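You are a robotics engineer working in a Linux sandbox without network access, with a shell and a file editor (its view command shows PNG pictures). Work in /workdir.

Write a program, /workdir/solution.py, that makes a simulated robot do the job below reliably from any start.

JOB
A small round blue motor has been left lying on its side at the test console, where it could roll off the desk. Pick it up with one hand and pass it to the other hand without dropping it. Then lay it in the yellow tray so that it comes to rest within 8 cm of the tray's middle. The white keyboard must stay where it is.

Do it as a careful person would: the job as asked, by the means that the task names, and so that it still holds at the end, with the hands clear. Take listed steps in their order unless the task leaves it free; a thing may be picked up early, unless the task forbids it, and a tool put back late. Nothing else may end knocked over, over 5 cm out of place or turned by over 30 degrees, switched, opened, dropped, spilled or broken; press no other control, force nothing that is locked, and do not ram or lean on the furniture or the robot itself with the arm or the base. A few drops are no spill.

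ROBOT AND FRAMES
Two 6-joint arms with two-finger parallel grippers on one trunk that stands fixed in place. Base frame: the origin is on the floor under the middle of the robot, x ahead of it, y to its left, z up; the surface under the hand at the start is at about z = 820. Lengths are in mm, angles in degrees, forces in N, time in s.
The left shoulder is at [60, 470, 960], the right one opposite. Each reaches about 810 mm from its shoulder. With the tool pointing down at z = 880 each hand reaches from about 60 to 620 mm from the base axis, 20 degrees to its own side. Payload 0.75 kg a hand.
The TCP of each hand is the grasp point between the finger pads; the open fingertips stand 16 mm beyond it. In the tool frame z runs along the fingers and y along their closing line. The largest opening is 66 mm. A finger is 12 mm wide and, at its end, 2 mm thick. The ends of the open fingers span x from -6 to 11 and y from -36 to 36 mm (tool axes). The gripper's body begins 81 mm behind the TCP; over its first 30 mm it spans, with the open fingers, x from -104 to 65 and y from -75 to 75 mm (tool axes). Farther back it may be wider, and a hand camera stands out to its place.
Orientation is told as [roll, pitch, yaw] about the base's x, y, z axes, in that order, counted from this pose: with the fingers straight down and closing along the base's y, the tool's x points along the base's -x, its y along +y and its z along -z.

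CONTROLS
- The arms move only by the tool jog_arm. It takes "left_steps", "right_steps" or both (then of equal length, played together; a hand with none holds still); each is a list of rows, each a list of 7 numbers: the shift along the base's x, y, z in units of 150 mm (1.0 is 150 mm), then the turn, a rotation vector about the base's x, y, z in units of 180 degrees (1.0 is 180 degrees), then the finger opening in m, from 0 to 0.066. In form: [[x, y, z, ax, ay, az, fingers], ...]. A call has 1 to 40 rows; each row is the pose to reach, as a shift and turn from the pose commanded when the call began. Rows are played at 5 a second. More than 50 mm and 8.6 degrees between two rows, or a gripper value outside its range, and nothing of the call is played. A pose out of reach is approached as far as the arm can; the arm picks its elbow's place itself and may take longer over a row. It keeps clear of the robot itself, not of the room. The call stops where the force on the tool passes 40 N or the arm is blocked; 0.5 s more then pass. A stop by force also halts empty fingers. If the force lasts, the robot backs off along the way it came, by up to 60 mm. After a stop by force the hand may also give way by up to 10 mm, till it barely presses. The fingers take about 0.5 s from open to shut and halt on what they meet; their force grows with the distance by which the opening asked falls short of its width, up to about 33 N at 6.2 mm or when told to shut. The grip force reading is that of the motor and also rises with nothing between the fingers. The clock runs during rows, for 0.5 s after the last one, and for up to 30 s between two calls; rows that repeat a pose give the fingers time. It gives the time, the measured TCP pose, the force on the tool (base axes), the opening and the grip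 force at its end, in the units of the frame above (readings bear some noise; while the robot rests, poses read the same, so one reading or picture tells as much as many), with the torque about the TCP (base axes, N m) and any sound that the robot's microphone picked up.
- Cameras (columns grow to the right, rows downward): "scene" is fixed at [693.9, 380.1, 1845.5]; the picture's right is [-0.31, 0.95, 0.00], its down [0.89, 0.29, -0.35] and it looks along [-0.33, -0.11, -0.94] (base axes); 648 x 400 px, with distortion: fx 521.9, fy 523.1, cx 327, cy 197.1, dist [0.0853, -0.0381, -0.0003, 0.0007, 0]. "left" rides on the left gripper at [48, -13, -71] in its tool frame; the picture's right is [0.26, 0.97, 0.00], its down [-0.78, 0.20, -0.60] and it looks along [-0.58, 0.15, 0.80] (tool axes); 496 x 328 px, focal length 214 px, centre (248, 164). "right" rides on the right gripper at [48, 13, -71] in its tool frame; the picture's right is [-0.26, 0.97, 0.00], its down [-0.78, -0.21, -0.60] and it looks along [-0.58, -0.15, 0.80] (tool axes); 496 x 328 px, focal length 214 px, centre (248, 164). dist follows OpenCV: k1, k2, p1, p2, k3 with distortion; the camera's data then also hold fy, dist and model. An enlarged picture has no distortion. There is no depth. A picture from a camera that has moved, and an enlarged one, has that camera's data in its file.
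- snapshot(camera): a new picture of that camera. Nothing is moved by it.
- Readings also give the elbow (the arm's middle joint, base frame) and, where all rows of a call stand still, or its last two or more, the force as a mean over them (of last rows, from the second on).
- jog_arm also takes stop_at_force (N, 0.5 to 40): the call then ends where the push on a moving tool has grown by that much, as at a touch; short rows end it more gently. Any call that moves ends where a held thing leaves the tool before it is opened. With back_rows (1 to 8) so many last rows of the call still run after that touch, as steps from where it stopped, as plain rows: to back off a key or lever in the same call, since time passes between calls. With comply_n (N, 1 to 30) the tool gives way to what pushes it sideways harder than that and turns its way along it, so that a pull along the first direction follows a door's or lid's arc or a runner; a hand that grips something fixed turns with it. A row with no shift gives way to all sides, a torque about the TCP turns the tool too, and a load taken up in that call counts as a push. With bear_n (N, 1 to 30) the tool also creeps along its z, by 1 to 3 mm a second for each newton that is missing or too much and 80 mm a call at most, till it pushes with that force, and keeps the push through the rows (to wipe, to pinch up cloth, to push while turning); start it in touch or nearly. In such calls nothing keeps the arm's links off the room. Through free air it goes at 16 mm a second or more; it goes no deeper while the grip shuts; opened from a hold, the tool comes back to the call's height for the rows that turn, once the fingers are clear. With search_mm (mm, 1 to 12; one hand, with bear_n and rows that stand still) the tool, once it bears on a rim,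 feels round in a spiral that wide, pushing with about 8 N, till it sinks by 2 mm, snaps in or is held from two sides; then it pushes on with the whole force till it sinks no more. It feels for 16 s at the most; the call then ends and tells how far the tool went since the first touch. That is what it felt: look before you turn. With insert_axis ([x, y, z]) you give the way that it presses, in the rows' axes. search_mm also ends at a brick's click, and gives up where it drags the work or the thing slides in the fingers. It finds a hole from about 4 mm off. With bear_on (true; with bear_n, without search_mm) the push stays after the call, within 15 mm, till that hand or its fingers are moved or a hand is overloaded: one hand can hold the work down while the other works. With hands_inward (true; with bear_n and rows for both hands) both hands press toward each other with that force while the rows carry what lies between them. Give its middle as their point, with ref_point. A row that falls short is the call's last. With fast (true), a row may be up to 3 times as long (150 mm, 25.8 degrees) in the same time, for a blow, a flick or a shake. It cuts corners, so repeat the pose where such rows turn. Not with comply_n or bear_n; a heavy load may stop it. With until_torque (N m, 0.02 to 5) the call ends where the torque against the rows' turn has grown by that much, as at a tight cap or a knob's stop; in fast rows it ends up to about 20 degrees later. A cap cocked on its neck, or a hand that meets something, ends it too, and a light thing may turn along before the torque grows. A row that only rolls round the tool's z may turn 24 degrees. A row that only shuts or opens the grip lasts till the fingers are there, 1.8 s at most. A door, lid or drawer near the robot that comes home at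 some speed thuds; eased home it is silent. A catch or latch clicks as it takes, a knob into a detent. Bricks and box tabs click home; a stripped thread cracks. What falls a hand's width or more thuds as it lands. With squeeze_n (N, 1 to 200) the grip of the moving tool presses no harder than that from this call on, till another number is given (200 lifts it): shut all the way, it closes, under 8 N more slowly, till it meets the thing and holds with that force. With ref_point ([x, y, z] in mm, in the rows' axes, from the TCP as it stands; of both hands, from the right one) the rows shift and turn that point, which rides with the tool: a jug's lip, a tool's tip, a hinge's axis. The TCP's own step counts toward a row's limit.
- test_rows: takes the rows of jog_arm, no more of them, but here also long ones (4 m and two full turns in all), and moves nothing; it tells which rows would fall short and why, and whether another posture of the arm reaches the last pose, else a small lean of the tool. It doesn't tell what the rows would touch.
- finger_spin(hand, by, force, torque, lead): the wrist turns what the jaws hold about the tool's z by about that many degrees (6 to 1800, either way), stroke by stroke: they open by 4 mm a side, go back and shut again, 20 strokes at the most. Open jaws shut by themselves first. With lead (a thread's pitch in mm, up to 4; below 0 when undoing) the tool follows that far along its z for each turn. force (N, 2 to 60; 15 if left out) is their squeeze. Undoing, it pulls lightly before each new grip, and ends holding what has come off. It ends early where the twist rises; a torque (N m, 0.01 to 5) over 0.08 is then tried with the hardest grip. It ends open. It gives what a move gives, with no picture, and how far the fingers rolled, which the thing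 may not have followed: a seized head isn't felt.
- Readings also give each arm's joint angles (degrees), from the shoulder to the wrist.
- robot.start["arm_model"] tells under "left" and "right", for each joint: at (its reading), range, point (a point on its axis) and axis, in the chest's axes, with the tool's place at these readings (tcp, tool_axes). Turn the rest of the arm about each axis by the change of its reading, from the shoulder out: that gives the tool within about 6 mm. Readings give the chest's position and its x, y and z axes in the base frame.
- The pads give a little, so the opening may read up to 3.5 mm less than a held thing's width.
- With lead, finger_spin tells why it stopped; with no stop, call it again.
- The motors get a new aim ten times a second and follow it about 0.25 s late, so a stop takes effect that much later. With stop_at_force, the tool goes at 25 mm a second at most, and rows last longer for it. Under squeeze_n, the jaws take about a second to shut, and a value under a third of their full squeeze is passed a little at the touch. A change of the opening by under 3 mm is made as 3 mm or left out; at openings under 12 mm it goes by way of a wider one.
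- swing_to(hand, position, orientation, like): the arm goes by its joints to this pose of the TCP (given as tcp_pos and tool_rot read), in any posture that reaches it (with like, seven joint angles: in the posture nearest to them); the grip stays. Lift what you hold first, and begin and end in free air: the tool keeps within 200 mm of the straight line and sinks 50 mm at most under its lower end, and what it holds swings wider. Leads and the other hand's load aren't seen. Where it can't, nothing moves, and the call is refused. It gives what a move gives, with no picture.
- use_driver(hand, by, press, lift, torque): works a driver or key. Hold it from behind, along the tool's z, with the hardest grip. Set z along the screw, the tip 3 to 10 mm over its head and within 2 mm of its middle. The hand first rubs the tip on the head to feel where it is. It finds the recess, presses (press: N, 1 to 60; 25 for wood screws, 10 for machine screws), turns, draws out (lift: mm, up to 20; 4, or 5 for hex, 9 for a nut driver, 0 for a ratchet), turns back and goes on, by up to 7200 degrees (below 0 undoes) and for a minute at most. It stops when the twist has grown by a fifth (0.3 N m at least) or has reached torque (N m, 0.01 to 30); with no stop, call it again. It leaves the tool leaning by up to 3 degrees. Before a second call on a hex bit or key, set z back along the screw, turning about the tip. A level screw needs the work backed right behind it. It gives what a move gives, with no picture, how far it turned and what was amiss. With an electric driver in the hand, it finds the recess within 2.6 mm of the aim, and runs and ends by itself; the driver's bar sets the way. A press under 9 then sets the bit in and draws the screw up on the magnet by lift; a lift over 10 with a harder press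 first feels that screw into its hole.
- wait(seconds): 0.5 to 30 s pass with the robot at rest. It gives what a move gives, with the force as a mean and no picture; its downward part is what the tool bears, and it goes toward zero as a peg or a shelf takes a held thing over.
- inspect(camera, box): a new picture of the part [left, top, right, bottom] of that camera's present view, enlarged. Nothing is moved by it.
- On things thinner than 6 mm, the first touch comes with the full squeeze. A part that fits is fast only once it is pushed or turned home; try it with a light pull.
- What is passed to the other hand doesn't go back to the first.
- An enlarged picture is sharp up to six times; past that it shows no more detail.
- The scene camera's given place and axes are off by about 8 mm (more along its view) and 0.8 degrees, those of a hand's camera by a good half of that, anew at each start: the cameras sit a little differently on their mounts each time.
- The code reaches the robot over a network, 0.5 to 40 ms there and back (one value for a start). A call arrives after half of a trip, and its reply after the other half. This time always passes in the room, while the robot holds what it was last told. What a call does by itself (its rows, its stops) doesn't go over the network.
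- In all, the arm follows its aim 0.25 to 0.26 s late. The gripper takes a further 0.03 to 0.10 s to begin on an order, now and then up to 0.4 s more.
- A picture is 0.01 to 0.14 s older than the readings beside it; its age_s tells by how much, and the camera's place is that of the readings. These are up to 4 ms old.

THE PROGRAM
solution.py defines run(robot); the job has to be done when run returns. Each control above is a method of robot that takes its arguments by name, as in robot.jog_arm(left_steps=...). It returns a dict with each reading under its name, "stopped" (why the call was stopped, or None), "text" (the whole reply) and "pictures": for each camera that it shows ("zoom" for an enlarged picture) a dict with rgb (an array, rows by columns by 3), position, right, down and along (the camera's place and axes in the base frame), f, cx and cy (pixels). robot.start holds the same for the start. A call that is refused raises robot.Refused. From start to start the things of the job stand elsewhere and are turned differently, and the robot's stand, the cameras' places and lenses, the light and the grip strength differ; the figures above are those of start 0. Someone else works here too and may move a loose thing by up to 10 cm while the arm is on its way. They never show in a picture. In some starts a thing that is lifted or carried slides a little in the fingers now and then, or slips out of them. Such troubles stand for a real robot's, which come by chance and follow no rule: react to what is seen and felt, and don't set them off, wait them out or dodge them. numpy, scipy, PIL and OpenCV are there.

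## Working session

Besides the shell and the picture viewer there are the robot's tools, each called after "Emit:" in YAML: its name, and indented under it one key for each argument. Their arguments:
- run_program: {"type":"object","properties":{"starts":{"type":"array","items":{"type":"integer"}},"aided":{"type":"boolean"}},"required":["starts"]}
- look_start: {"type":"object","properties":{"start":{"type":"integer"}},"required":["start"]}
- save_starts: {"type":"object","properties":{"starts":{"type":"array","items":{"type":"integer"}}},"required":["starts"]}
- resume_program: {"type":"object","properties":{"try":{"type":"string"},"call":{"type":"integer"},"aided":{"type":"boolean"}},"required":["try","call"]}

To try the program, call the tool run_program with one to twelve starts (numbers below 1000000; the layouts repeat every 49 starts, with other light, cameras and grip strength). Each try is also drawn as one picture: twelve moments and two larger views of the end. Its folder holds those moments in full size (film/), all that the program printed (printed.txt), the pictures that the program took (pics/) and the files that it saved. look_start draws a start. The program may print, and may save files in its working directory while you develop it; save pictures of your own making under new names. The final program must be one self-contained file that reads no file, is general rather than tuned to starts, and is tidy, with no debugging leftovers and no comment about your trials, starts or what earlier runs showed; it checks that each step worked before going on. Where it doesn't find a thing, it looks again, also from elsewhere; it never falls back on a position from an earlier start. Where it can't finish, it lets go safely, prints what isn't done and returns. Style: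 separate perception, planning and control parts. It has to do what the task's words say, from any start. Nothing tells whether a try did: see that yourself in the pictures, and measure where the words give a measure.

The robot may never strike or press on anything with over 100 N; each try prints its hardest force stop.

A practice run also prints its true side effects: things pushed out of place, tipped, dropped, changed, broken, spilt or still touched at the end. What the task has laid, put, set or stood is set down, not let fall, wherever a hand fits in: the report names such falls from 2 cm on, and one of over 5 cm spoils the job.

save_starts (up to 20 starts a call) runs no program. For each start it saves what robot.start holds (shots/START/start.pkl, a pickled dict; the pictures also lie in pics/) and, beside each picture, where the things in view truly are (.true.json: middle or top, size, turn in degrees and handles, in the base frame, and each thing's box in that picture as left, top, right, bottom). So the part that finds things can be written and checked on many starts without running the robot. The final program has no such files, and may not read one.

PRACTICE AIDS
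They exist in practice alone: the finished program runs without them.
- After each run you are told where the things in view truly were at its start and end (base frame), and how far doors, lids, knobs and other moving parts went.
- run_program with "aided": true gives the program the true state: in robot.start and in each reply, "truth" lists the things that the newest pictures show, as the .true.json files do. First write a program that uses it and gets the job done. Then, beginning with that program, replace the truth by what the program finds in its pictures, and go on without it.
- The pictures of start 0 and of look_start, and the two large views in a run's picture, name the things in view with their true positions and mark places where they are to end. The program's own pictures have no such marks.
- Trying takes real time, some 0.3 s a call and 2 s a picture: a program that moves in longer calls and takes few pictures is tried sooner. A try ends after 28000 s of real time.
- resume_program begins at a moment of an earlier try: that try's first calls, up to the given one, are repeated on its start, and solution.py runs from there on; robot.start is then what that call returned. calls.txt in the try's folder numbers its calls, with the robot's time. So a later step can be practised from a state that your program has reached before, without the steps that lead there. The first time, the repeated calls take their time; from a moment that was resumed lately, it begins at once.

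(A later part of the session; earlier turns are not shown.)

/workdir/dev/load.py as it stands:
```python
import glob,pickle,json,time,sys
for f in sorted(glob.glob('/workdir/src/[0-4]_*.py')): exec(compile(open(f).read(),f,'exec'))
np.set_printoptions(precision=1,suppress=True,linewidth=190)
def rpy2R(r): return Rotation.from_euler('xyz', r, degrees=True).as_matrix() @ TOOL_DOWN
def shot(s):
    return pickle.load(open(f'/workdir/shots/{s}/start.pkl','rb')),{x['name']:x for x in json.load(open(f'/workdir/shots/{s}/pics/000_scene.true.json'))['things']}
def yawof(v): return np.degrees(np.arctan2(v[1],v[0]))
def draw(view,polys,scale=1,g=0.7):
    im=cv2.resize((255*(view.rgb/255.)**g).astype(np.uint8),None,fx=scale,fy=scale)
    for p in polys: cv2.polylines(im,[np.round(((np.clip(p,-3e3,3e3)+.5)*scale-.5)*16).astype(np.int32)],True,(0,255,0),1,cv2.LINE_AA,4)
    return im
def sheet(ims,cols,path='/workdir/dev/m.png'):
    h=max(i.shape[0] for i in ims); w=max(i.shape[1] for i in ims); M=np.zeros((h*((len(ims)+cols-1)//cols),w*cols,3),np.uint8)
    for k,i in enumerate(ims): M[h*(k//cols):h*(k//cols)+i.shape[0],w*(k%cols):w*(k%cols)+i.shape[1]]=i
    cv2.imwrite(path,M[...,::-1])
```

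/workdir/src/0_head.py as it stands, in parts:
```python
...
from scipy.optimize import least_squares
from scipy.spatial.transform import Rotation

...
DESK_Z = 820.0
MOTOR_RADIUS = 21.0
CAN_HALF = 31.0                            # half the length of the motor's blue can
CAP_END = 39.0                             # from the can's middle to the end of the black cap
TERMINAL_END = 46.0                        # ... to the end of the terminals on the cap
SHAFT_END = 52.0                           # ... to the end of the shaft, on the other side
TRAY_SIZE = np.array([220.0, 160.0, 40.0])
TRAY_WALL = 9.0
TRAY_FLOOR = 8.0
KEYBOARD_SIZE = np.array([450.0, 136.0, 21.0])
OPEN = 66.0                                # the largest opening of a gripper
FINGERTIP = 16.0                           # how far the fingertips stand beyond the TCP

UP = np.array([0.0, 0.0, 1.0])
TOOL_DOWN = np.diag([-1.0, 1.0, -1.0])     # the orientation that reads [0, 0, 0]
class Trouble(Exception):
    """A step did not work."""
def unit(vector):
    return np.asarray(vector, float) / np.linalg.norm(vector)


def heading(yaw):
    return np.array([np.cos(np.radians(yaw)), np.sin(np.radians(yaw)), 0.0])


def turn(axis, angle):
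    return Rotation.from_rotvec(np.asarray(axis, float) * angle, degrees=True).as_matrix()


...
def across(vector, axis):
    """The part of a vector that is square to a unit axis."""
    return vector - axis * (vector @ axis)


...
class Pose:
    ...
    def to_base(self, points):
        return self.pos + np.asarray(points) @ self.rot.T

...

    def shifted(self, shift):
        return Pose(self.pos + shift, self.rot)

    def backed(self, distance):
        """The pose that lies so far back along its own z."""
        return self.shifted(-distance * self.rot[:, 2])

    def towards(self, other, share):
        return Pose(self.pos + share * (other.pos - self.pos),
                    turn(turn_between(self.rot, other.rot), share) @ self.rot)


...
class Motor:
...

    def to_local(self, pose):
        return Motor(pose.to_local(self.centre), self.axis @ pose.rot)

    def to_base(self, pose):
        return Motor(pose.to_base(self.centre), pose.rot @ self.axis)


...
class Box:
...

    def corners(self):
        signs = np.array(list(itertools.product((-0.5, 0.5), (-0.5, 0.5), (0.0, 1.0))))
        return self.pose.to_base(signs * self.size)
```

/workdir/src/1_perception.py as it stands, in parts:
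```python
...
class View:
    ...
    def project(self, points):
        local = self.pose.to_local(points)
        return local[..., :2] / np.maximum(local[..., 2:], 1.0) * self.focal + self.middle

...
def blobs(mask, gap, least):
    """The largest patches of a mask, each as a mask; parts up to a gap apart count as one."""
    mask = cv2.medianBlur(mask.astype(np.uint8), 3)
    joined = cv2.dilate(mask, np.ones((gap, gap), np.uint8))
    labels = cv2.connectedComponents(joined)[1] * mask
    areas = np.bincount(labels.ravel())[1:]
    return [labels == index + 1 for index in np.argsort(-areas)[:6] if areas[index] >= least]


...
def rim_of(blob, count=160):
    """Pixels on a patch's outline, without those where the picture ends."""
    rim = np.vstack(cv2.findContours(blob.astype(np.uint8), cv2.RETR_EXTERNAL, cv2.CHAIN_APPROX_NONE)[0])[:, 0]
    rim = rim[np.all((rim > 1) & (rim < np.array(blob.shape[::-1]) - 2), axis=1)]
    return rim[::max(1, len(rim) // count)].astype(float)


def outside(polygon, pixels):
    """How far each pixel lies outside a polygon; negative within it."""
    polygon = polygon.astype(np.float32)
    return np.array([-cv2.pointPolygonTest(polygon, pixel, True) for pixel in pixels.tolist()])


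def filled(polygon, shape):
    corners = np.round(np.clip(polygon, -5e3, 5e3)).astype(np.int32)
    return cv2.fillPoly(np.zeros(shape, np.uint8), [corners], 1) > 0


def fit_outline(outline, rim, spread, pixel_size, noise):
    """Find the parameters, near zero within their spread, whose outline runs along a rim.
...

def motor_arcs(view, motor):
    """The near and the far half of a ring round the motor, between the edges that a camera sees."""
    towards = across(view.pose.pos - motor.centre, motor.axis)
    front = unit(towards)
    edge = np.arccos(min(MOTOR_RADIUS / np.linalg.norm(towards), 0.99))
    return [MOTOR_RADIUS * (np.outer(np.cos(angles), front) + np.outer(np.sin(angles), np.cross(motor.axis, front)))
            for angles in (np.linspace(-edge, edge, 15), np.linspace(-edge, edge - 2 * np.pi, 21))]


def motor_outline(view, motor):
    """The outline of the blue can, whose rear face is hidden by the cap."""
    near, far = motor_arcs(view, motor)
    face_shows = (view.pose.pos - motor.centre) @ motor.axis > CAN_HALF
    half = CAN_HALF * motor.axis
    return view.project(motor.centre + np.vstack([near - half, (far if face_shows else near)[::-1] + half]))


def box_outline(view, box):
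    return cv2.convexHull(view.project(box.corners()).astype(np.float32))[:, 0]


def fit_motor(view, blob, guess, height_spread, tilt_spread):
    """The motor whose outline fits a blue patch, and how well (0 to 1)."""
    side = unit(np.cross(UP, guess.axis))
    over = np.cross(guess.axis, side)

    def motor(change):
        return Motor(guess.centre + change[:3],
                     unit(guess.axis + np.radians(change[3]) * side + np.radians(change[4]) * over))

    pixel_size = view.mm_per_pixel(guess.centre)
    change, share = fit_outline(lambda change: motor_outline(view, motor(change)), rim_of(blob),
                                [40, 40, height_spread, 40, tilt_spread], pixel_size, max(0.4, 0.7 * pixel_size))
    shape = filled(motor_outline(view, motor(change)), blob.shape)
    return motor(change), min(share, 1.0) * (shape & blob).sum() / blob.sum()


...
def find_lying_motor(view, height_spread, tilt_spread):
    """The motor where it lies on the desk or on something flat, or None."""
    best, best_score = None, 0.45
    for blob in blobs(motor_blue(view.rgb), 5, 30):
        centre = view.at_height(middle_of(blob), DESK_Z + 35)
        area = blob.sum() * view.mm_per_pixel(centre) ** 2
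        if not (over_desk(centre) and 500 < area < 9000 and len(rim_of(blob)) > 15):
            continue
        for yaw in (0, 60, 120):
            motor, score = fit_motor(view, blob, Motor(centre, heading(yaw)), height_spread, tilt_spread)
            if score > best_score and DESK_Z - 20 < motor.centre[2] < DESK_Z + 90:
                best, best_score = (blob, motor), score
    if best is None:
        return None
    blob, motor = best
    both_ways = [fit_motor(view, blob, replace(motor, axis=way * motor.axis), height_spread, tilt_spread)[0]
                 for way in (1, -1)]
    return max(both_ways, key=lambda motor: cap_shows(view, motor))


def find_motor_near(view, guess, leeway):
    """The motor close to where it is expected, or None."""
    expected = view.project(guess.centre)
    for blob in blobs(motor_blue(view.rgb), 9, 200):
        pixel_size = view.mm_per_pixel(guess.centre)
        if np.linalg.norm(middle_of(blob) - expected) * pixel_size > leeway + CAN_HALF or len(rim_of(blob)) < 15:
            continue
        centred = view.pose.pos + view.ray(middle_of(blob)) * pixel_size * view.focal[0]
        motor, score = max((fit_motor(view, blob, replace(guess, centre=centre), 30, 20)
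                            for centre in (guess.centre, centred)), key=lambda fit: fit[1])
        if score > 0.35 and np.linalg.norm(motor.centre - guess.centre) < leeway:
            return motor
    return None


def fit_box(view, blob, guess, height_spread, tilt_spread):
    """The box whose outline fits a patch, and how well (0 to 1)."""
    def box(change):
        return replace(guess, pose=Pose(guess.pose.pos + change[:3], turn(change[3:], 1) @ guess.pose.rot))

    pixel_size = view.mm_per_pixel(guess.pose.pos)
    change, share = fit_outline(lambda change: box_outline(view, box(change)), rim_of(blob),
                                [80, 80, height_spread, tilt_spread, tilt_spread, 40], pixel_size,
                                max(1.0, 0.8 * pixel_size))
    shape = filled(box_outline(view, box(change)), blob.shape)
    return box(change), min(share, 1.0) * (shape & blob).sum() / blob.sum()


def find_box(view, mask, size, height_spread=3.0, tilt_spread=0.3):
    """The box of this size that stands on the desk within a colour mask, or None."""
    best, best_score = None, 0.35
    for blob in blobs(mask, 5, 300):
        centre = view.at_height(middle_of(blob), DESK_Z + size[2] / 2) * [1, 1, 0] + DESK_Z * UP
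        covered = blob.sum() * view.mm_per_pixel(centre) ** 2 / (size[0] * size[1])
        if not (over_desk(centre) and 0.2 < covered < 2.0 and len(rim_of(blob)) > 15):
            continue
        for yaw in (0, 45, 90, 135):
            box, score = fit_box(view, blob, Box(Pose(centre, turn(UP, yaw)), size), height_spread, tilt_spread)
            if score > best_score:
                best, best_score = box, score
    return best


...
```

View /workdir/dev/m.png

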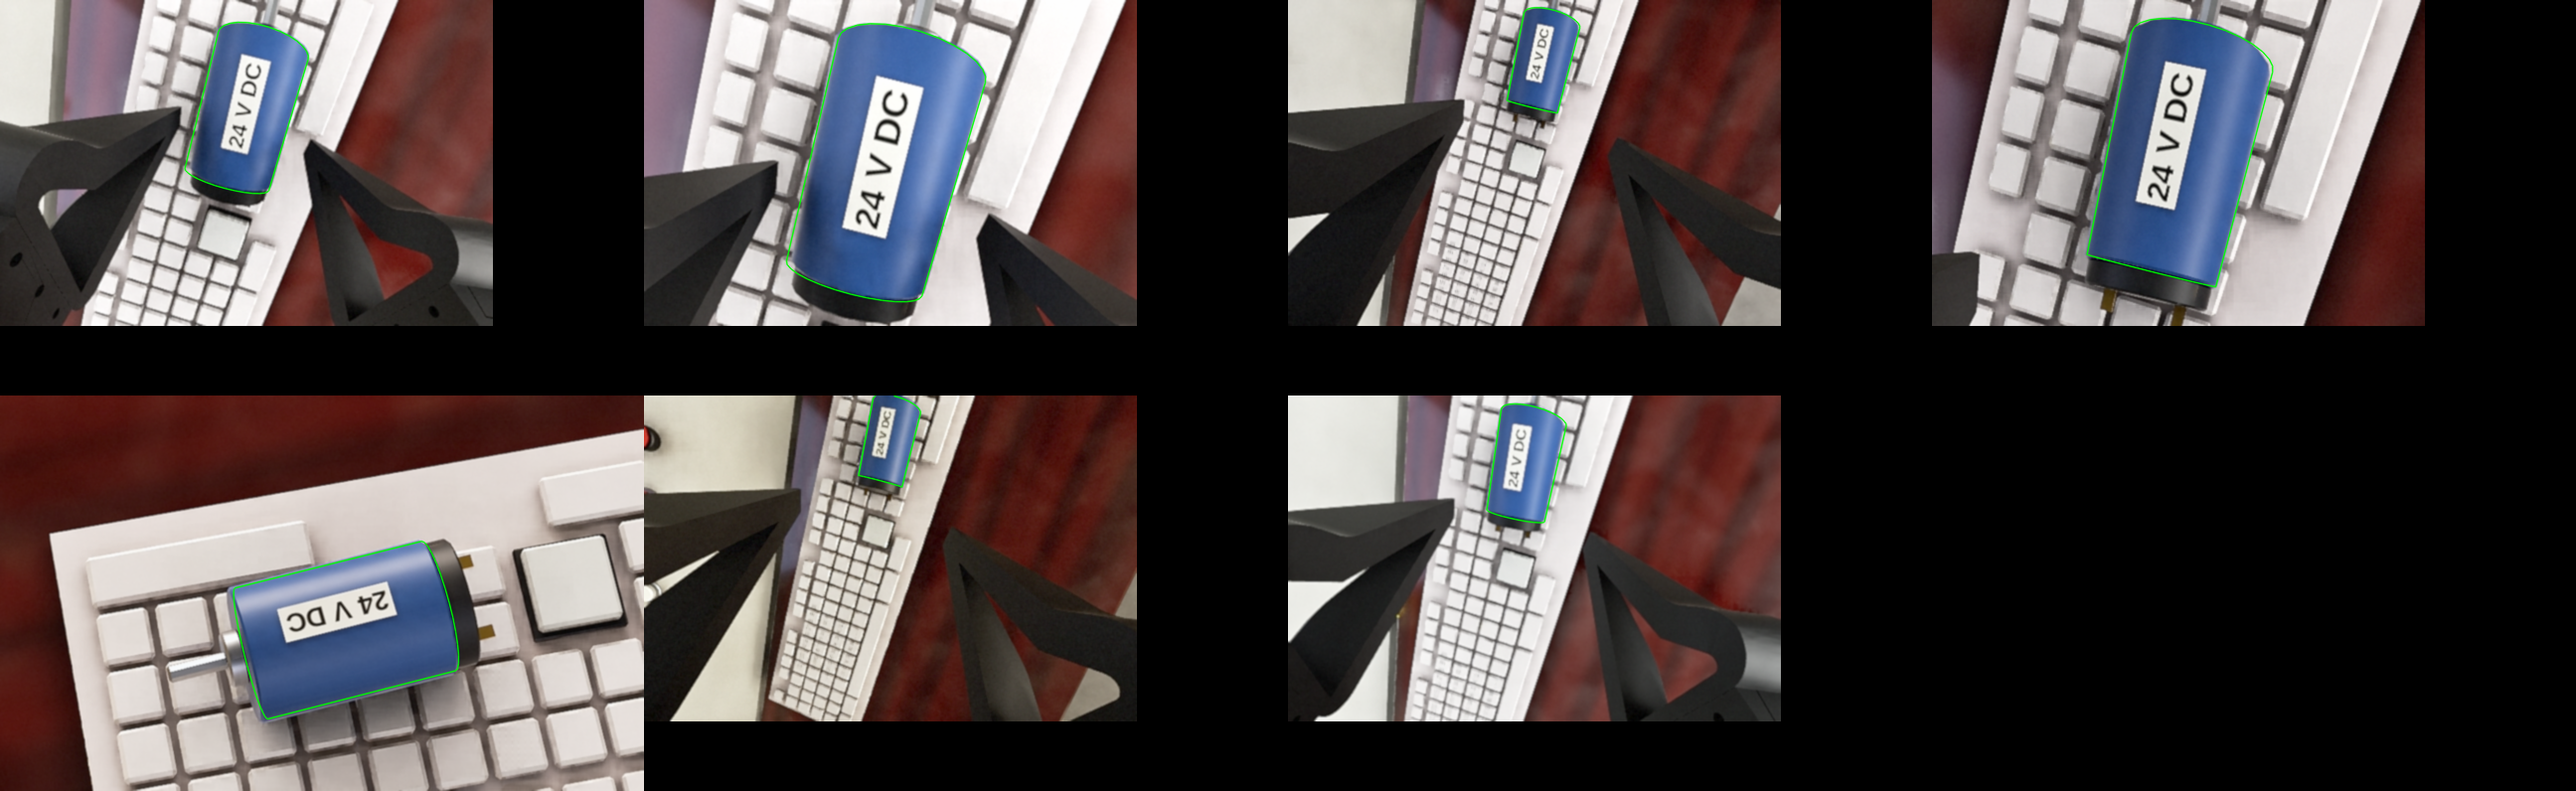

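```bash
cd /workdir; python3 - <<'E'
s=open('src/0_head.py').read()
s=s.replace('''CAN_HALF = 31.0 ''','''CAN_HALF = 32.0 ''').replace('CAP_END = 39.0','CAP_END = 40.0').replace('TERMINAL_END = 46.0','TERMINAL_END = 47.0').replace('SHAFT_END = 52.0','SHAFT_END = 58.0')
s=s.replace('''TRAY_SIZE = np.array([220.0, 160.0, 40.0])
TRAY_WALL = 9.0
''','''TRAY_SIZE = np.array([228.0, 168.0, 40.0])  # over its rim
TRAY_WALL = 13.0
''').replace('136.0, 21.0','136.0, 22.0')
s=s.replace('''    def to_local(self, pose):
        return Motor(''','''    def middle(self):
        """The middle of the whole motor, with its shaft."""
        return self.centre + (SHAFT_END - CAP_END) / 2 * self.axis

    def to_local(self, pose):
        return Motor(''')
s=s.replace('''    def corners(self):
        signs = np.array(list(itertools.product((-0.5, 0.5), (-0.5, 0.5), (0.0, 1.0))))
        return self.pose.to_base(signs * self.size)
''','''    def shifted(self, shift):
        return Box(self.pose.shifted(shift), self.size)

    def covers(self, point):
        return bool(np.all(np.abs(self.pose.to_local(point)[:2]) < self.size[:2] / 2))

    def distance(self, points):
        """How far each point lies outside the box; negative within it."""
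        beyond = np.abs(self.pose.to_local(points) - self.size[2] / 2 * UP) - self.size / 2
        return np.linalg.norm(np.maximum(beyond, 0), axis=-1) + np.minimum(beyond.max(axis=-1), 0)
''')
s=s.replace('''def heading(yaw):''','''def yaw_of(vector):
    return np.degrees(np.arctan2(vector[1], vector[0]))


def heading(yaw):''')
s=s.replace('''def turn(axis, angle):
    return Rotation.from_rotvec(np.asarray(axis, float) * angle, degrees=True).as_matrix()
''','''def turn(axis, angle):
    return cv2.Rodrigues(np.asarray(axis, float) * np.radians(angle))[0]
''').replace("UP = np.array([0.0, 0.0, 1.0])","LEFTWARD = np.array([0.0, 1.0, 0.0])\nUP = np.array([0.0, 0.0, 1.0])")
open('src/0_head.py','w').write(s)

s=open('src/1_perception.py').read()
s=s.replace('''def outside(polygon, pixels):
    """How far each pixel lies outside a polygon; negative within it."""
    polygon = polygon.astype(np.float32)
    return np.array([-cv2.pointPolygonTest(polygon, pixel, True) for pixel in pixels.tolist()])
''','''def outside(polygons, pixels):
    """How far the outer side of each pixel lies outside the nearest polygon; negative within."""
    misses = np.array([[0.5 - cv2.pointPolygonTest(polygon, pixel, True) for pixel in pixels.tolist()]
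                       for polygon in map(np.float32, polygons)])
    return misses[np.abs(misses).argmin(axis=0), np.arange(len(pixels))]
''')
a=s.index('def filled('); b=s.index('def motor_arcs')
s=s[:a]+'''def fit_outline(outlines, blob, spread, pixel_size, noise):
    """Find the parameters, near zero within their spread, whose outlines run along a patch's rim.

    Rim pixels well inside count for little, as something may hide the thing there. Gives the
    parameters and a score from 0 to 1 for how much of the first outline the patch confirms.
    """
    def residuals(change, width):
        miss = outside(outlines(change), rim) * pixel_size / width
        loss = np.where(miss > 0, 2 * np.sqrt(1 + miss ** 2) - 2, miss ** 2 / (1 + miss ** 2))
        return np.concatenate([np.sign(miss) * np.sqrt(loss), 3 * change / spread * noise / width])

    def slopes(change, width):
        return np.column_stack([(residuals(change + step, width) - residuals(change - step, width)) / 0.04
                                for step in 0.02 * np.eye(len(change))])

    rim, spacing = rim_of(blob)
    change = np.zeros(len(spread))
    for width in (12 * noise, 4 * noise, 1.5 * noise):
        change = least_squares(residuals, change, slopes, args=(width,), max_nfev=15, ftol=1e-3).x
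    polygons = outlines(change)
    matched = np.sum(np.abs(outside(polygons, rim)) * pixel_size < 2 * noise) * spacing
    corners = np.round(np.clip(polygons[0], -5e3, 5e3)).astype(np.int32)
    shape = cv2.fillPoly(np.zeros(blob.shape, np.uint8), [corners], 1)
    return change, min(matched / max(cv2.arcLength(corners, True), 1), 1) * shape[blob].mean()


'''+s[b:]
s=s.replace('''    """Pixels on a patch's outline, without those where the picture ends."""''','''    """Pixels on a patch's outline, without those where the picture ends, and their spacing."""''')
s=s.replace('''    return rim[::max(1, len(rim) // count)].astype(float)''','''    stride = max(1, len(rim) // count)
    return rim[::stride].astype(float), 1.1 * stride''')
s=s.replace('''    return [labels == index + 1 for index in np.argsort(-areas)[:6] if areas[index] >= least]''','''    patches = [labels == index + 1 for index in np.argsort(-areas)[:6] if areas[index] >= least]
    return [patch for patch in patches if len(rim_of(patch)[0]) > 15]''')
s=s.replace(" and len(rim_of(blob)) > 15","").replace(" or len(rim_of(blob)) < 15","")
s=s.replace('''def box_outline(view, box):
    return cv2.convexHull(view.project(box.corners()).astype(np.float32))[:, 0]
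''','''def box_outlines(view, box):
    """The outlines of a box and of its top alone, as its sides may lie in deep shade."""
    top = np.array([[-0.5, -0.5, 1], [0.5, -0.5, 1], [0.5, 0.5, 1], [-0.5, 0.5, 1]]) * box.size
    corners = view.project(box.pose.to_base(np.vstack([top, top * [0.96, 0.96, 0]])))
    return [cv2.convexHull(np.float32(corners))[:, 0], corners[:4]]
''')
s=s.replace('''    change, share = fit_outline(lambda change: motor_outline(view, motor(change)), rim_of(blob),
                                [40, 40, height_spread, 40, tilt_spread], pixel_size, max(0.4, 0.7 * pixel_size))
    shape = filled(motor_outline(view, motor(change)), blob.shape)
    return motor(change), min(share, 1.0) * (shape & blob).sum() / blob.sum()''','''    change, score = fit_outline(lambda change: [motor_outline(view, motor(change))], blob,
                                np.array([40, 40, height_spread, 60, tilt_spread]), pixel_size,
                                max(0.4, 0.7 * pixel_size))
    return motor(change), score''')
s=s.replace('''    change, share = fit_outline(lambda change: box_outline(view, box(change)), rim_of(blob),
                                [80, 80, height_spread, tilt_spread, tilt_spread, 40], pixel_size,
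                                max(1.0, 0.8 * pixel_size))
    shape = filled(box_outline(view, box(change)), blob.shape)
    return box(change), min(share, 1.0) * (shape & blob).sum() / blob.sum()''','''    change, score = fit_outline(lambda change: box_outlines(view, box(change)), blob,
                                np.array([80, 80, height_spread, tilt_spread, tilt_spread, 60]), pixel_size,
                                max(1.0, 0.8 * pixel_size))
    return box(change), score''')
s=s.replace("best, best_score = None, 0.45","best, best_score = None, 0.3")
s=s.replace("def find_box(view, mask, size, height_spread=3.0, tilt_spread=0.3):","def find_box(view, mask, size, height_spread, tilt_spread):")
open('src/1_perception.py','w').write(s)
E
cat > src/2_planning.py <<'E'
# ======================================================================================
# Planning
# ======================================================================================

GRIP_POINT = np.array([2.5, 0.0, 0.0])     # the middle of the finger pads, in the tool frame
GRIP_SPOT = 18.0                           # each hand grips so far from the middle of the body
BODY_MIDDLE = -2.0                         # along the motor's axis, from the can's middle
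TAKER_LEAN = 30.0                          # lets the second hand reach far into the tray
STANDOFF = 45.0                            # from where a hand closes in on the motor
CARRY = 62.0                               # how high the motor is lifted
PASS_HEIGHT = 105.0                        # of the motor's axis over the desk as it is passed


class ArmModel:
    """An arm's kinematics, with the elbow up and the wrist unflipped."""

    UPPER_ARM = np.array([59.55, 0.0, 300.0])
    FOREARM = 300.0
    HAND = 199.7
    LOW = np.array([-100.0, -45.0, 39.0, -160.0, 14.0, -165.0])
    HIGH = np.array([100.0, 67.0, 150.0, 160.0, 118.0, 165.0])

    def __init__(self, shoulder):
        self.shoulder = np.asarray(shoulder, float)
        self.side = np.sign(self.shoulder[1])

    def pose(self, joints):
        swing = turn(UP, -self.side * joints[0])
        elbow = self.shoulder + swing @ turn(LEFTWARD, joints[1]) @ self.UPPER_ARM
        forearm = swing @ turn(LEFTWARD, joints[1] + joints[2])
        tool = (forearm @ turn(UP, -self.side * joints[3]) @ turn(LEFTWARD, joints[4])
                @ turn(UP, -self.side * joints[5]))
        return Pose(elbow + self.FOREARM * forearm[:, 2] + self.HAND * tool[:, 2], tool)

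    def joints(self, pose):
        """The joint angles for a pose; a pose too far away gives a straight elbow."""
        wrist = pose.backed(self.HAND).pos - self.shoulder
        span, upper = np.linalg.norm(wrist), np.linalg.norm(self.UPPER_ARM)
        crank = np.degrees(np.arctan2(self.UPPER_ARM[0], self.UPPER_ARM[2]))
        slope, rise, bend = np.degrees(np.arccos(np.clip([
            wrist[2] / span,
            (upper ** 2 + span ** 2 - self.FOREARM ** 2) / (2 * upper * span),
            (span ** 2 - upper ** 2 - self.FOREARM ** 2) / (2 * upper * self.FOREARM)], -1, 1)))
        swing, shoulder, elbow = yaw_of(wrist), slope - rise - crank, bend + crank
        rest = (turn(UP, swing) @ turn(LEFTWARD, shoulder + elbow)).T @ pose.rot
        return np.array([-self.side * swing, shoulder, elbow, -self.side * yaw_of(rest[:, 2]),
                         np.degrees(np.arccos(np.clip(rest[2, 2], -1, 1))),
                         -self.side * yaw_of([-rest[2, 0], rest[2, 1]])])

    def strain(self, *poses):
        """Zero for easy poses, more as the arm stretches, infinite beyond its limits."""
        joints = np.array([self.joints(pose) for pose in poses])
        if np.any(joints < self.LOW) or np.any(joints > self.HIGH):
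            return np.inf
        room = np.minimum(joints - self.LOW, self.HIGH - joints).min(axis=0)
        return np.sum(np.maximum(12 - room, 0) ** 2) / 12

    def sag(self, joints, loaded):
        """By how much the soft joints yield to the arm's weight and that of the motor."""
        upper = (turn(LEFTWARD, joints[1]) @ self.UPPER_ARM)[0]
        fore = self.FOREARM * np.sin(np.radians(joints[1] + joints[2]))
        hand = self.HAND * self.pose(joints).rot[:, 2] @ heading(-self.side * joints[0])
        shoulder = 3.67 * upper + 2.57 * fore + 0.33 * hand + 0.5 * loaded * (upper + fore + hand)
        return np.array([0, shoulder, fore + 0.6 * hand + 0.4 * loaded * (fore + hand), 0, 0, 0]) / 1000

    def outward(self, point):
        return unit(across(point - self.shoulder, UP))

    def lifted(self, pose, height):
        """A pose higher up and a little nearer, since the reach shrinks with height."""
        return pose.shifted(height * (UP - 0.25 * self.outward(pose.pos)))


def finger_points(opening):
    """Points along the edges of both fingers, in the tool frame."""
    return np.array([[x, side * (opening / 2 + thickness), FINGERTIP - back]
                     for side in (-1, 1) for back in np.arange(0.0, 70.0, 4.0)
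                     for x in (-0.9 - 0.36 * back, 8.4 + max(0.21 * back, 0.8 * back - 30))
                     for thickness in (0.1 * back, min(2.5 + 0.42 * back, 24))])


BODY_POINTS = np.array(
    [[x, y, z] for x in (-25, 25) for y in np.linspace(-75, 75, 13) for z in (-81, -111)]
    + [[x, y, z] for x, z in ((55, -65), (66, -80), (42, -75)) for y in np.linspace(-24, 24, 5)]
    + [[x, y, z] for x in np.linspace(-104, -40, 5) for y in (-25, 0, 25) for z in (-81, -140)]
    + [[x, y, -200] for x in (-40, 40) for y in (-40, 40)], float)


def hand_points(opening):
    return np.vstack([finger_points(opening), BODY_POINTS])


def motor_points(motor):
    """Points on the motor's surface, in the frame in which it is given."""
    spoke = unit(np.cross(motor.axis, np.eye(3)[np.abs(motor.axis).argmin()]))
    ring = np.array([turn(motor.axis, angle) @ spoke for angle in range(0, 360, 30)])
    rings = ((-TERMINAL_END, 14), (-CAP_END, MOTOR_RADIUS), (0, MOTOR_RADIUS), (CAN_HALF, MOTOR_RADIUS),
             (SHAFT_END - 12, 3), (SHAFT_END, 3))
    return np.vstack([motor.centre + along * motor.axis + radius * ring for along, radius in rings])


@dataclass(frozen=True)
class Desk:
    """The desk top with the things that a hand must keep clear of."""

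    tray: Box
    keyboard: Box | None
    height: float = DESK_Z

    def shifted(self, shift):
        return Desk(self.tray.shifted(shift), self.keyboard and self.keyboard.shifted(shift),
                    self.height + shift[2])

    def level_at(self, point):
        """The height of what a thing would lie on there."""
        if self.tray.covers(point):
            return self.height + TRAY_FLOOR
        return self.height + (KEYBOARD_SIZE[2] if self.keyboard and self.keyboard.covers(point) else 0)

    def tray_walls(self):
        walls = []
        for way, side in itertools.product(np.eye(3)[:2], (-1, 1)):
            size = np.where(way > 0, TRAY_WALL, TRAY_SIZE)
            walls.append(Box(self.tray.pose.shifted(self.tray.pose.rot @ (side * (TRAY_SIZE - size) / 2)), size))
        return walls

    def wall_gap(self, points):
        return min(wall.distance(points).min() for wall in self.tray_walls())

    def gap(self, points):
        """The least distance from some points to the desk and what stands on it."""
        solids = [Box(self.tray.pose, np.append(TRAY_SIZE[:2], TRAY_FLOOR)), self.keyboard]
        return min(points[..., 2].min() - self.height, self.wall_gap(points),
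                   *(solid.distance(points).min() for solid in solids if solid))


@dataclass(frozen=True)
class Grasp:
    """How a hand holds the motor near one of its ends."""

    end: int                               # the hand leaves free the shaft's end (1) or the cap's (-1)
    camera: int                            # its camera is on the free side (1) or the other (-1)
    lean: float                            # of the tool, away from the free end
    spin: float                            # about the motor's axis, from straight above
    depth: float = 0.0                     # of the grip point beyond that axis
    spot: float = GRIP_SPOT
    opening: float = OPEN

    def pose(self, motor):
        free = self.end * motor.axis
        inward = turn(free, self.spin) @ unit(across(-UP, free))
        cos, sin = np.cos(np.radians(self.lean)), np.sin(np.radians(self.lean))
        x, z = self.camera * (cos * free - sin * inward), cos * inward + sin * free
        rot = np.column_stack([x, np.cross(z, x), z])
        grip = motor.centre + BODY_MIDDLE * motor.axis - self.spot * free + self.depth * inward
        return Pose(grip - rot @ GRIP_POINT, rot)


def holding_pose(held, motor, spin):
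    """The tool pose that brings a held motor (tool frame) to a place, with the hand so far round it."""
    def frame(axis, inward):
        return np.column_stack([axis, inward, np.cross(axis, inward)])

    inward = turn(motor.axis, spin) @ unit(across(-UP, motor.axis))
    rot = frame(motor.axis, inward) @ frame(held.axis, unit(across(UP, held.axis))).T
    return Pose(motor.centre - rot @ held.centre, rot)


def cheapest(options, first_cost, further_cost):
    """The option with the least sum of two costs, of which the second is slow to work out."""
    best, least = None, np.inf
    for cost, option in sorted(((first_cost(option), option) for option in options), key=lambda pair: pair[0]):
        if cost >= least:
            break
        cost += further_cost(option)
        if cost < least:
            best, least = option, cost
    return best


def tightness(gap, least, enough):
    """The cost of a gap: none from enough on, one at the least, infinite below that."""
    return np.inf if gap < least else (max(enough - gap, 0) / (enough - least)) ** 2


def sighting_pose(grasp, motor):
    """Where the hand's camera sees all of the motor, turned as for the grasp."""
    rot = grasp.pose(motor).rot
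    return Pose(motor.centre - rot @ [-8.0, 0.0, 105.0], rot)


def plan_pick(model, motor, desk, to_pass_on):
    """A grasp for the lying motor, or None. One that is to be passed on leaves the taker room."""
    camera, best_lean = (1, 20) if to_pass_on else (-1, TAKER_LEAN)
    grasps = [Grasp(end, camera, lean, spin, depth, opening=opening)
              for end in (1, -1) for lean in range(0, 41, 5) for spin in range(-36, 37, 4)
              for depth in (2, 0, -2, -4, -6, -8) for opening in (OPEN, 60, 54)]

    def awkwardness(grasp):
        return ((grasp.lean - best_lean) / 6) ** 2 + (grasp.spin / 12) ** 2 + (2 - grasp.depth) ** 2 / 6 \
            + ((OPEN - grasp.opening) / 6) ** 2

    def risk(grasp):
        pose = grasp.pose(motor)
        strain = model.strain(pose, pose.backed(STANDOFF), model.lifted(pose, CARRY))
        if np.isinf(strain):
            return strain
        fingers = min(desk.gap(pose.backed(back).to_base(finger_points(grasp.opening))) for back in (0, 25))
        return strain + 8 * tightness(fingers, 0, 5) + 8 * tightness(desk.gap(pose.to_base(BODY_POINTS)), 8, 25)

    return cheapest(grasps, awkwardness, risk)


def plan_take(giver_pose, motor, spin):
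    """The taker's grasp of the end that the giver leaves free, or None if there is no room."""
    end = int(np.sign((giver_pose.pos - motor.centre) @ motor.axis - BODY_MIDDLE))
    giver = giver_pose.to_base(hand_points(2 * MOTOR_RADIUS))

    def crowding(grasp):
        taker = np.vstack([grasp.pose(motor).backed(back).to_base(finger_points(opening))
                           for back, opening in ((0, 2 * MOTOR_RADIUS), (0, 54), (0, OPEN), (20, OPEN))])
        return 10 * tightness(cKDTree(giver).query(taker)[0].min(), 7, 17)

    return cheapest([Grasp(end, -1, TAKER_LEAN, spin, 2, spot) for spot in range(10, 25, 2)],
                    lambda grasp: (grasp.spot - 10) ** 2 / 50, crowding)


def plan_pass(giver, taker, held, desk):
    """Where the giver offers the motor, low over the tray or near it, and the taker's spin."""
    end = np.sign(held.centre @ held.axis + BODY_MIDDLE)

    def poses(option):
        x, y, skew, dip = option
        motor = Motor(np.array([x, y, desk.height + PASS_HEIGHT]), end * heading(180 + giver.side * skew))
        offer = holding_pose(held, motor, end * giver.side * (90 - dip))
        return offer, motor, giver.side * (90 - dip)

    def awkwardness(option):
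        x, y, skew, dip = option
        return np.linalg.norm([x, y] - desk.tray.pose.pos[:2]) / 10 + ((skew - 30) / 12) ** 2 + ((dip - 30) / 6) ** 2

    def risk(option):
        offer, motor, spin = poses(option)
        take = Grasp(-end, -1, TAKER_LEAN, spin).pose(motor)
        strain = giver.strain(offer, offer.backed(90)) + taker.strain(take, take.backed(100))
        if np.isinf(strain):
            return strain
        return 2 * strain + 8 * tightness(min(desk.gap(pose.to_base(hand_points(OPEN))) for pose in (offer, take)), 15, 30)

    options = itertools.product(range(400, 621, 20), range(-100, 101, 20), (15, 30, 45), (25, 30, 35))
    option = cheapest(options, awkwardness, risk)
    return option and poses(option)[::2]


def plan_lay(model, held, desk):
    """The tool pose that lays the held motor on the tray's floor near its middle, or None."""
    tray = desk.tray.pose
    points = np.vstack([motor_points(held), hand_points(OPEN - 8)])
    fingers = finger_points(OPEN - 8)

    def pose_for(option):
        x, y, yaw, spin = option
        axis = tray.rot @ heading(yaw)
        middle = tray.to_base([x, y, TRAY_FLOOR + MOTOR_RADIUS])
        return holding_pose(held, Motor(middle - (SHAFT_END - CAP_END) / 2 * axis, axis), spin)

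    def awkwardness(option):
        x, y, yaw, spin = option
        room_to_roll = abs(np.sin(np.radians(yaw)))
        return (x * x + y * y) / 250 + (spin / 8) ** 2 + 2 * room_to_roll

    def risk(option):
        pose = pose_for(option)
        strain = model.strain(pose, model.lifted(pose, CARRY), pose.backed(STANDOFF))
        if np.isinf(strain):
            return strain
        walls = min(desk.wall_gap(model.lifted(pose, height).to_base(points)) for height in (0, 20))
        floor = pose.to_base(fingers)[:, 2].min() - desk.level_at(tray.pos)
        return strain + 15 * tightness(walls, 6, 20) + 4 * tightness(floor, -4, 2)

    spots = [(x, y) for x in range(-60, 61, 10) for y in range(-30, 31, 10) if np.hypot(x, y) <= 61]
    options = [(*spot, yaw, spin) for spot in spots for yaw in range(0, 360, 15) for spin in (-16, -8, 0, 8, 16)]
    option = cheapest(options, awkwardness, risk)
    return option and pose_for(option)


def plan_look(model, target, distance):
    """A pose from which the hand's camera sees a point from about so far, over its fingertips."""
    def pose_for(option):
        tilt, far = option
        rot = turn(UP, yaw_of(model.outward(target))) @ turn(LEFTWARD, -tilt) @ TOOL_DOWN
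        return Pose(target - rot @ ([48, 0, -71] + far * unit([-0.5, 0, 0.87])), rot)

    option = cheapest(itertools.product(range(0, 36, 5), distance * np.array([1, 1.15, 1.3, 1.5])),
                      lambda option: ((option[0] - 10) / 10) ** 2 + 20 * (option[1] / distance - 1),
                      lambda option: model.strain(pose_for(option)))
    return option and pose_for(option)


def plan_route(model, start, goal, points, desk):
    """Joint angles along a way between two postures that arches over the things on the desk."""
    shares = np.linspace(0, 1, 25)
    direct = [model.pose(start + share * (goal - start)) for share in shares]
    wanted = min(30, *(desk.gap(pose.to_base(points)) - 3 for pose in (direct[0], direct[-1])))
    for arch in (0, 20, 40, 70, 110):
        poses = [model.lifted(pose, arch * np.sin(np.pi * share)) for pose, share in zip(direct, shares)]
        if min(desk.gap(pose.to_base(points)) for pose in poses) >= wanted:
            return [model.joints(pose) for pose in poses]
    raise Trouble("there is no clear way for the hand")


E
sed -i 's/^from scipy.spatial.transform import Rotation/from scipy.spatial import cKDTree\nfrom scipy.spatial.transform import Rotation/' src/0_head.py
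cat > dev/t_plan.py <<'E'
exec(open('/workdir/dev/load.py').read())
L,R=ArmModel([60,470,960]),ArmModel([60,-470,960])
for s in map(int,sys.argv[1:]) if sys.argv[1:] else range(39):
    d,T=shot(s); t0=time.time()
    bx=lambda n,sz:Box(Pose(np.array([*T[n]['centre'][:2],820.]),turn(UP,T[n]['yaw'])),sz)
    desk=Desk(bx('hold tray',TRAY_SIZE),bx('keyboard',KEYBOARD_SIZE)); m=Motor(np.array(T['small motor']['centre'])+[0,9,0],np.array([0,-1.,0]))
    g=plan_pick(L,m,desk,True); t1=time.time()
    if g is None: print(s,'no pick'); continue
    P=g.pose(m); held=m.to_local(P)
    o=f"{s} x{m.centre[0]:.0f} pick e{g.end} a{g.lean} t{g.spin} d{g.depth} w{g.opening:.0f} q3 {L.joints(P)[2]:.0f}/{L.joints(sighting_pose(g,m))[2]:.0f} gap {desk.gap(P.to_base(finger_points(g.opening))):.1f}"
    pp=plan_pass(L,R,held,desk); t2=time.time()
    if pp is None: print(o,'no pass'); continue
    offer,spin=pp; mm=held.to_base(offer); tk=plan_take(offer,mm,spin)
    if tk is None: print(o,'no take'); continue
    Q=tk.pose(mm); o+=f" | pass {mm.centre} {yawof(mm.axis):.0f} spin {spin} spot {tk.spot}"
    if s<2: print(L.joints(P),L.joints(offer),R.joints(Q),offer.rot[:,2],Q.rot[:,2], cKDTree(offer.to_base(hand_points(42))).query(Q.to_base(hand_points(42)))[0].min(),desk.gap(offer.to_base(hand_points(66))),desk.gap(Q.to_base(hand_points(66))))
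    h2=mm.to_local(Q); t3=time.time(); lay=plan_lay(R,h2,desk)
    if lay is None: print(o,'no lay'); continue
    ml=h2.to_base(lay).to_local(desk.tray.pose)
    lk=plan_look(L,desk.tray.pose.to_base([0,0,50]),320)
    print(o,f"| lay {ml.middle()[:2]} yaw {yawof(ml.axis):.0f} q3 {R.joints(lay)[2]:.0f} wall {desk.wall_gap(lay.to_base(np.vstack([motor_points(h2),hand_points(58)]))):.0f} fl {lay.to_base(finger_points(58))[:,2].min()-828:.1f}",'| look gap %.0f'%cKDTree(lk.to_base(hand_points(66))).query(R.lifted(lay,CARRY).to_base(hand_points(42)))[0].min(),'| %.1f %.1f %.1f'%(t1-t0,t2-t1,time.time()-t3))
E
python3 dev/t_plan.py
```

```text
[17.5 51.9 48.8 24.2 69.4 99.9] [36.5 47.  63.7 71.9 47.5  9.6] [ 31.6  33.2  90.7  84.6  47.6 -39.6] [ 0.  -0.9 -0.5] [ 0.1  0.9 -0.4] 14.9917105964691 29.194741213380986 28.95096655394425
0 x614 pick e1 a25 t4 d0 w66 q3 49/41 gap 2.6 | pass [480. -40. 925.] -150 spin 60.0 spot 20 | lay [ 0. -0.] yaw 180 q3 73 wall 20 fl 2.2 | look gap 61 | 0.1 0.0 0.0
[ 9.  47.1 56.6 20.6 74.1 93.7] [27.1 45.8 65.3 70.4 50.7  6. ] [ 35.4  51.3  56.2  70.9  47.8 -16.9] [ 0.1 -0.9 -0.5] [ 0.1  0.9 -0.4] 16.049150607705283 29.413489178996183 30.749898682240122
1 x605 pick e1 a20 t0 d0 w66 q3 57/43 gap 4.8 | pass [540.  40. 925.] -150 spin 60.0 spot 20 | lay [-30.  -0.] yaw -165 q3 43 wall 13 fl 2.2 | look gap 53 | 0.0 0.0 1.9
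2 x549 pick e1 a20 t0 d0 w66 q3 75/65 gap 4.8 | pass [560.   0. 925.] -150 spin 65.0 spot 18 | lay [-20.  -0.] yaw -120 q3 48 wall 13 fl 2.2 | look gap 65 | 0.0 0.0 1.2
3 x610 pick e1 a20 t0 d0 w66 q3 54/39 gap 4.8 | pass [560.  20. 925.] -150 spin 60.0 spot 20 no lay
4 x649 pick e1 a30 t12 d-4 w66 q3 46/49 gap 2.3 | pass [540. -60. 925.] -135 spin 60.0 spot 20 | lay [  0. -10.] yaw 15 q3 50 wall 20 fl 2.2 | look gap 48 | 0.9 0.0 0.0
5 x601 pick e1 a20 t0 d0 w66 q3 53/39 gap 4.8 | pass [560.  20. 925.] -150 spin 60.0 spot 20 | lay [-20.  10.] yaw -150 q3 46 wall 16 fl 2.2 | look gap 59 | 0.0 0.0 0.7
6 x600 pick e1 a20 t0 d0 w66 q3 54/39 gap 4.8 | pass [540. -20. 925.] -150 spin 60.0 spot 20 | lay [-20.  10.] yaw -165 q3 49 wall 17 fl 2.2 | look gap 50 | 0.0 0.0 0.3
7 x669 pick e1 a25 t16 d-4 w60 q3 50/54 gap 0.6 | pass [540.  40. 925.] -150 spin 60.0 spot 20 no lay
8 x639 pick e1 a25 t8 d-2 w66 q3 49/46 gap 2.3 | pass [540.  20. 925.] -150 spin 60.0 spot 20 no lay
9 x605 pick e1 a20 t4 d-2 w66 q3 50/40 gap 4.4 | pass [540. -20. 925.] -150 spin 60.0 spot 20 | lay [ 0. -0.] yaw -0 q3 55 wall 20 fl 2.2 | look gap 53 | 0.1 0.0 0.0
10 x638 pick e1 a25 t4 d0 w66 q3 48/38 gap 2.6 | pass [540.  60. 925.] -150 spin 60.0 spot 20 | lay [-40.   0.] yaw -165 q3 42 wall 6 fl -2.0 | look gap 55 | 0.2 0.0 2.3
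11 x607 pick e1 a20 t0 d0 w66 q3 56/41 gap 4.8 | pass [480.  60. 925.] -150 spin 60.0 spot 20 | lay [-10.  -0.] yaw -90 q3 49 wall 15 fl 2.2 | look gap 72 | 0.0 0.0 0.4
12 x543 pick e1 a20 t0 d0 w66 q3 77/67 gap 4.8 | pass [560.  20. 925.] -150 spin 60.0 spot 20 | lay [ 20. -10.] yaw 30 q3 45 wall 16 fl 2.2 | look gap 61 | 0.0 0.0 0.9
13 x653 pick e1 a25 t12 d-4 w60 q3 49/49 gap 2.6 | pass [540.  40. 925.] -150 spin 60.0 spot 20 no lay
14 x619 pick e1 a25 t4 d0 w66 q3 49/41 gap 2.6 | pass [520.   0. 925.] -150 spin 60.0 spot 20 | lay [ 0. 10.] yaw -165 q3 52 wall 20 fl 2.2 | look gap 56 | 0.1 0.0 0.0
15 x619 pick e1 a25 t8 d-2 w66 q3 50/47 gap 2.3 | pass [540. -40. 925.] -135 spin 60.0 spot 20 | lay [-0. 10.] yaw -15 q3 49 wall 20 fl 2.2 | look gap 87 | 0.3 0.0 0.0
16 x655 pick e1 a25 t12 d-4 w60 q3 48/48 gap 2.6 | pass [520.  20. 925.] -150 spin 60.0 spot 20 | lay [-10.   0.] yaw -90 q3 48 wall 15 fl 2.2 | look gap 72 | 0.7 0.0 0.6
17 x663 pick e1 a25 t16 d-4 w60 q3 50/54 gap 0.6 | pass [560.  20. 925.] -150 spin 65.0 spot 20 | lay [-40.  10.] yaw -165 q3 41 wall 13 fl -2.0 | look gap 54 | 1.1 0.0 2.2
18 x650 pick e1 a30 t12 d-4 w66 q3 45/48 gap 2.3 | pass [480. -60. 925.] -150 spin 60.0 spot 20 | lay [ 0. -0.] yaw -0 q3 76 wall 20 fl 2.2 | look gap 75 | 1.0 0.0 0.0
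19 x659 pick e1 a30 t16 d-4 w60 q3 47/54 gap 0.9 | pass [540. -40. 925.] -135 spin 60.0 spot 20 | lay [-20. -10.] yaw -105 q3 46 wall 11 fl 2.2 | look gap 82 | 1.1 0.1 1.7
20 x569 pick e1 a20 t0 d0 w66 q3 64/53 gap 4.8 | pass [520. -20. 925.] -150 spin 60.0 spot 20 | lay [-0.  0.] yaw 0 q3 56 wall 20 fl 2.2 | look gap 48 | 0.0 0.0 0.0
21 x600 pick e1 a25 t0 d0 w66 q3 50/37 gap 5.1 | pass [520. -20. 925.] -150 spin 60.0 spot 20 | lay [ -0. -10.] yaw 15 q3 50 wall 20 fl 2.2 | look gap 48 | 0.0 0.0 0.0
22 x599 pick e1 a25 t0 d0 w66 q3 50/38 gap 5.1 | pass [540.   0. 925.] -150 spin 60.0 spot 20 | lay [20.  0.] yaw -0 q3 50 wall 17 fl 2.2 | look gap 71 | 0.0 0.1 0.1
23 x550 pick e1 a20 t0 d0 w66 q3 74/64 gap 4.8 | pass [520.  20. 925.] -150 spin 60.0 spot 20 | lay [-20.  10.] yaw -150 q3 50 wall 16 fl 2.2 | look gap 43 | 0.0 0.0 0.4
24 x583 pick e1 a20 t0 d0 w66 q3 55/41 gap 4.8 | pass [500. -80. 925.] -150 spin 60.0 spot 20 | lay [0. 0.] yaw -0 q3 70 wall 20 fl 2.2 | look gap 42 | 0.0 0.0 0.0
25 x642 pick e1 a20 t8 d-2 w66 q3 51/45 gap 2.0 | pass [560.  20. 925.] -150 spin 60.0 spot 20 no lay
26 x538 pick e1 a20 t0 d0 w66 q3 78/69 gap 4.8 | pass [440.   0. 925.] -150 spin 60.0 spot 20 | lay [0. 0.] yaw 0 q3 72 wall 20 fl 2.2 | look gap 76 | 0.0 0.0 0.0
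27 x664 pick e1 a30 t16 d-4 w60 q3 44/51 gap 0.9 | pass [540. -40. 925.] -135 spin 60.0 spot 20 | lay [40.  0.] yaw 15 q3 47 wall 11 fl 2.2 | look gap 82 | 1.3 0.1 1.8
28 x539 pick e1 a20 t0 d0 w66 q3 78/68 gap 4.8 | pass [500. -20. 925.] -150 spin 60.0 spot 20 | lay [-0.  0.] yaw 0 q3 59 wall 20 fl 2.2 | look gap 51 | 0.0 0.0 0.0
29 x538 pick e1 a20 t0 d0 w66 q3 82/72 gap 4.8 | pass [500.  20. 925.] -150 spin 60.0 spot 20 | lay [ -0. -10.] yaw 30 q3 52 wall 16 fl 2.2 | look gap 57 | 0.0 0.0 0.1
30 x619 pick e1 a25 t8 d-2 w66 q3 50/47 gap 2.3 | pass [500. -60. 925.] -150 spin 60.0 spot 20 | lay [0. 0.] yaw 180 q3 66 wall 20 fl 2.2 | look gap 85 | 0.2 0.0 0.0
31 x619 pick e1 a20 t4 d-2 w66 q3 53/43 gap 4.4 | pass [540.  20. 925.] -150 spin 60.0 spot 20 | lay [-10.  -0.] yaw -120 q3 48 wall 15 fl -2.0 | look gap 72 | 0.1 0.0 1.0
32 x669 pick e1 a30 t16 d-4 w60 q3 45/51 gap 0.9 | pass [540.  20. 925.] -150 spin 60.0 spot 20 | lay [40. -0.] yaw 15 q3 48 wall 11 fl 2.2 | look gap 59 | 1.3 0.1 1.8
33 x702 pick e1 a30 t28 d-8 w54 q3 43/60 gap 0.5 | pass [520. -20. 925.] -150 spin 60.0 spot 18 | lay [-0. 10.] yaw -165 q3 48 wall 20 fl 2.2 | look gap 49 | 1.4 0.0 0.1
34 x605 pick e1 a20 t4 d-2 w66 q3 50/40 gap 4.4 | pass [520. -40. 925.] -150 spin 60.0 spot 20 | lay [-0.  0.] yaw 180 q3 62 wall 20 fl 2.2 | look gap 59 | 0.1 0.0 0.0
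35 x715 pick e1 a25 t28 d-8 w54 q3 42/59 gap 0.1 | pass [560.  20. 925.] -150 spin 60.0 spot 18 | lay [ 30. -10.] yaw -75 q3 45 wall 12 fl 2.2 | look gap 91 | 1.4 0.0 1.9
36 x650 pick e1 a25 t8 d-2 w66 q3 48/43 gap 2.3 | pass [520.  40. 925.] -150 spin 60.0 spot 20 | lay [10. -0.] yaw 60 q3 49 wall 15 fl -2.0 | look gap 72 | 0.3 0.0 1.0
37 x600 pick e1 a20 t0 d0 w66 q3 59/46 gap 4.8 | pass [500.  80. 925.] -150 spin 60.0 spot 20 | lay [30.  0.] yaw 45 q3 45 wall 10 fl 2.2 | look gap 70 | 0.0 0.0 2.1
38 x597 pick e1 a25 t0 d0 w66 q3 51/39 gap 5.1 | pass [540. -60. 925.] -135 spin 60.0 spot 20 | lay [ 10. -10.] yaw 15 q3 49 wall 17 fl 2.2 | look gap 46 | 0.0 0.1 0.1
```

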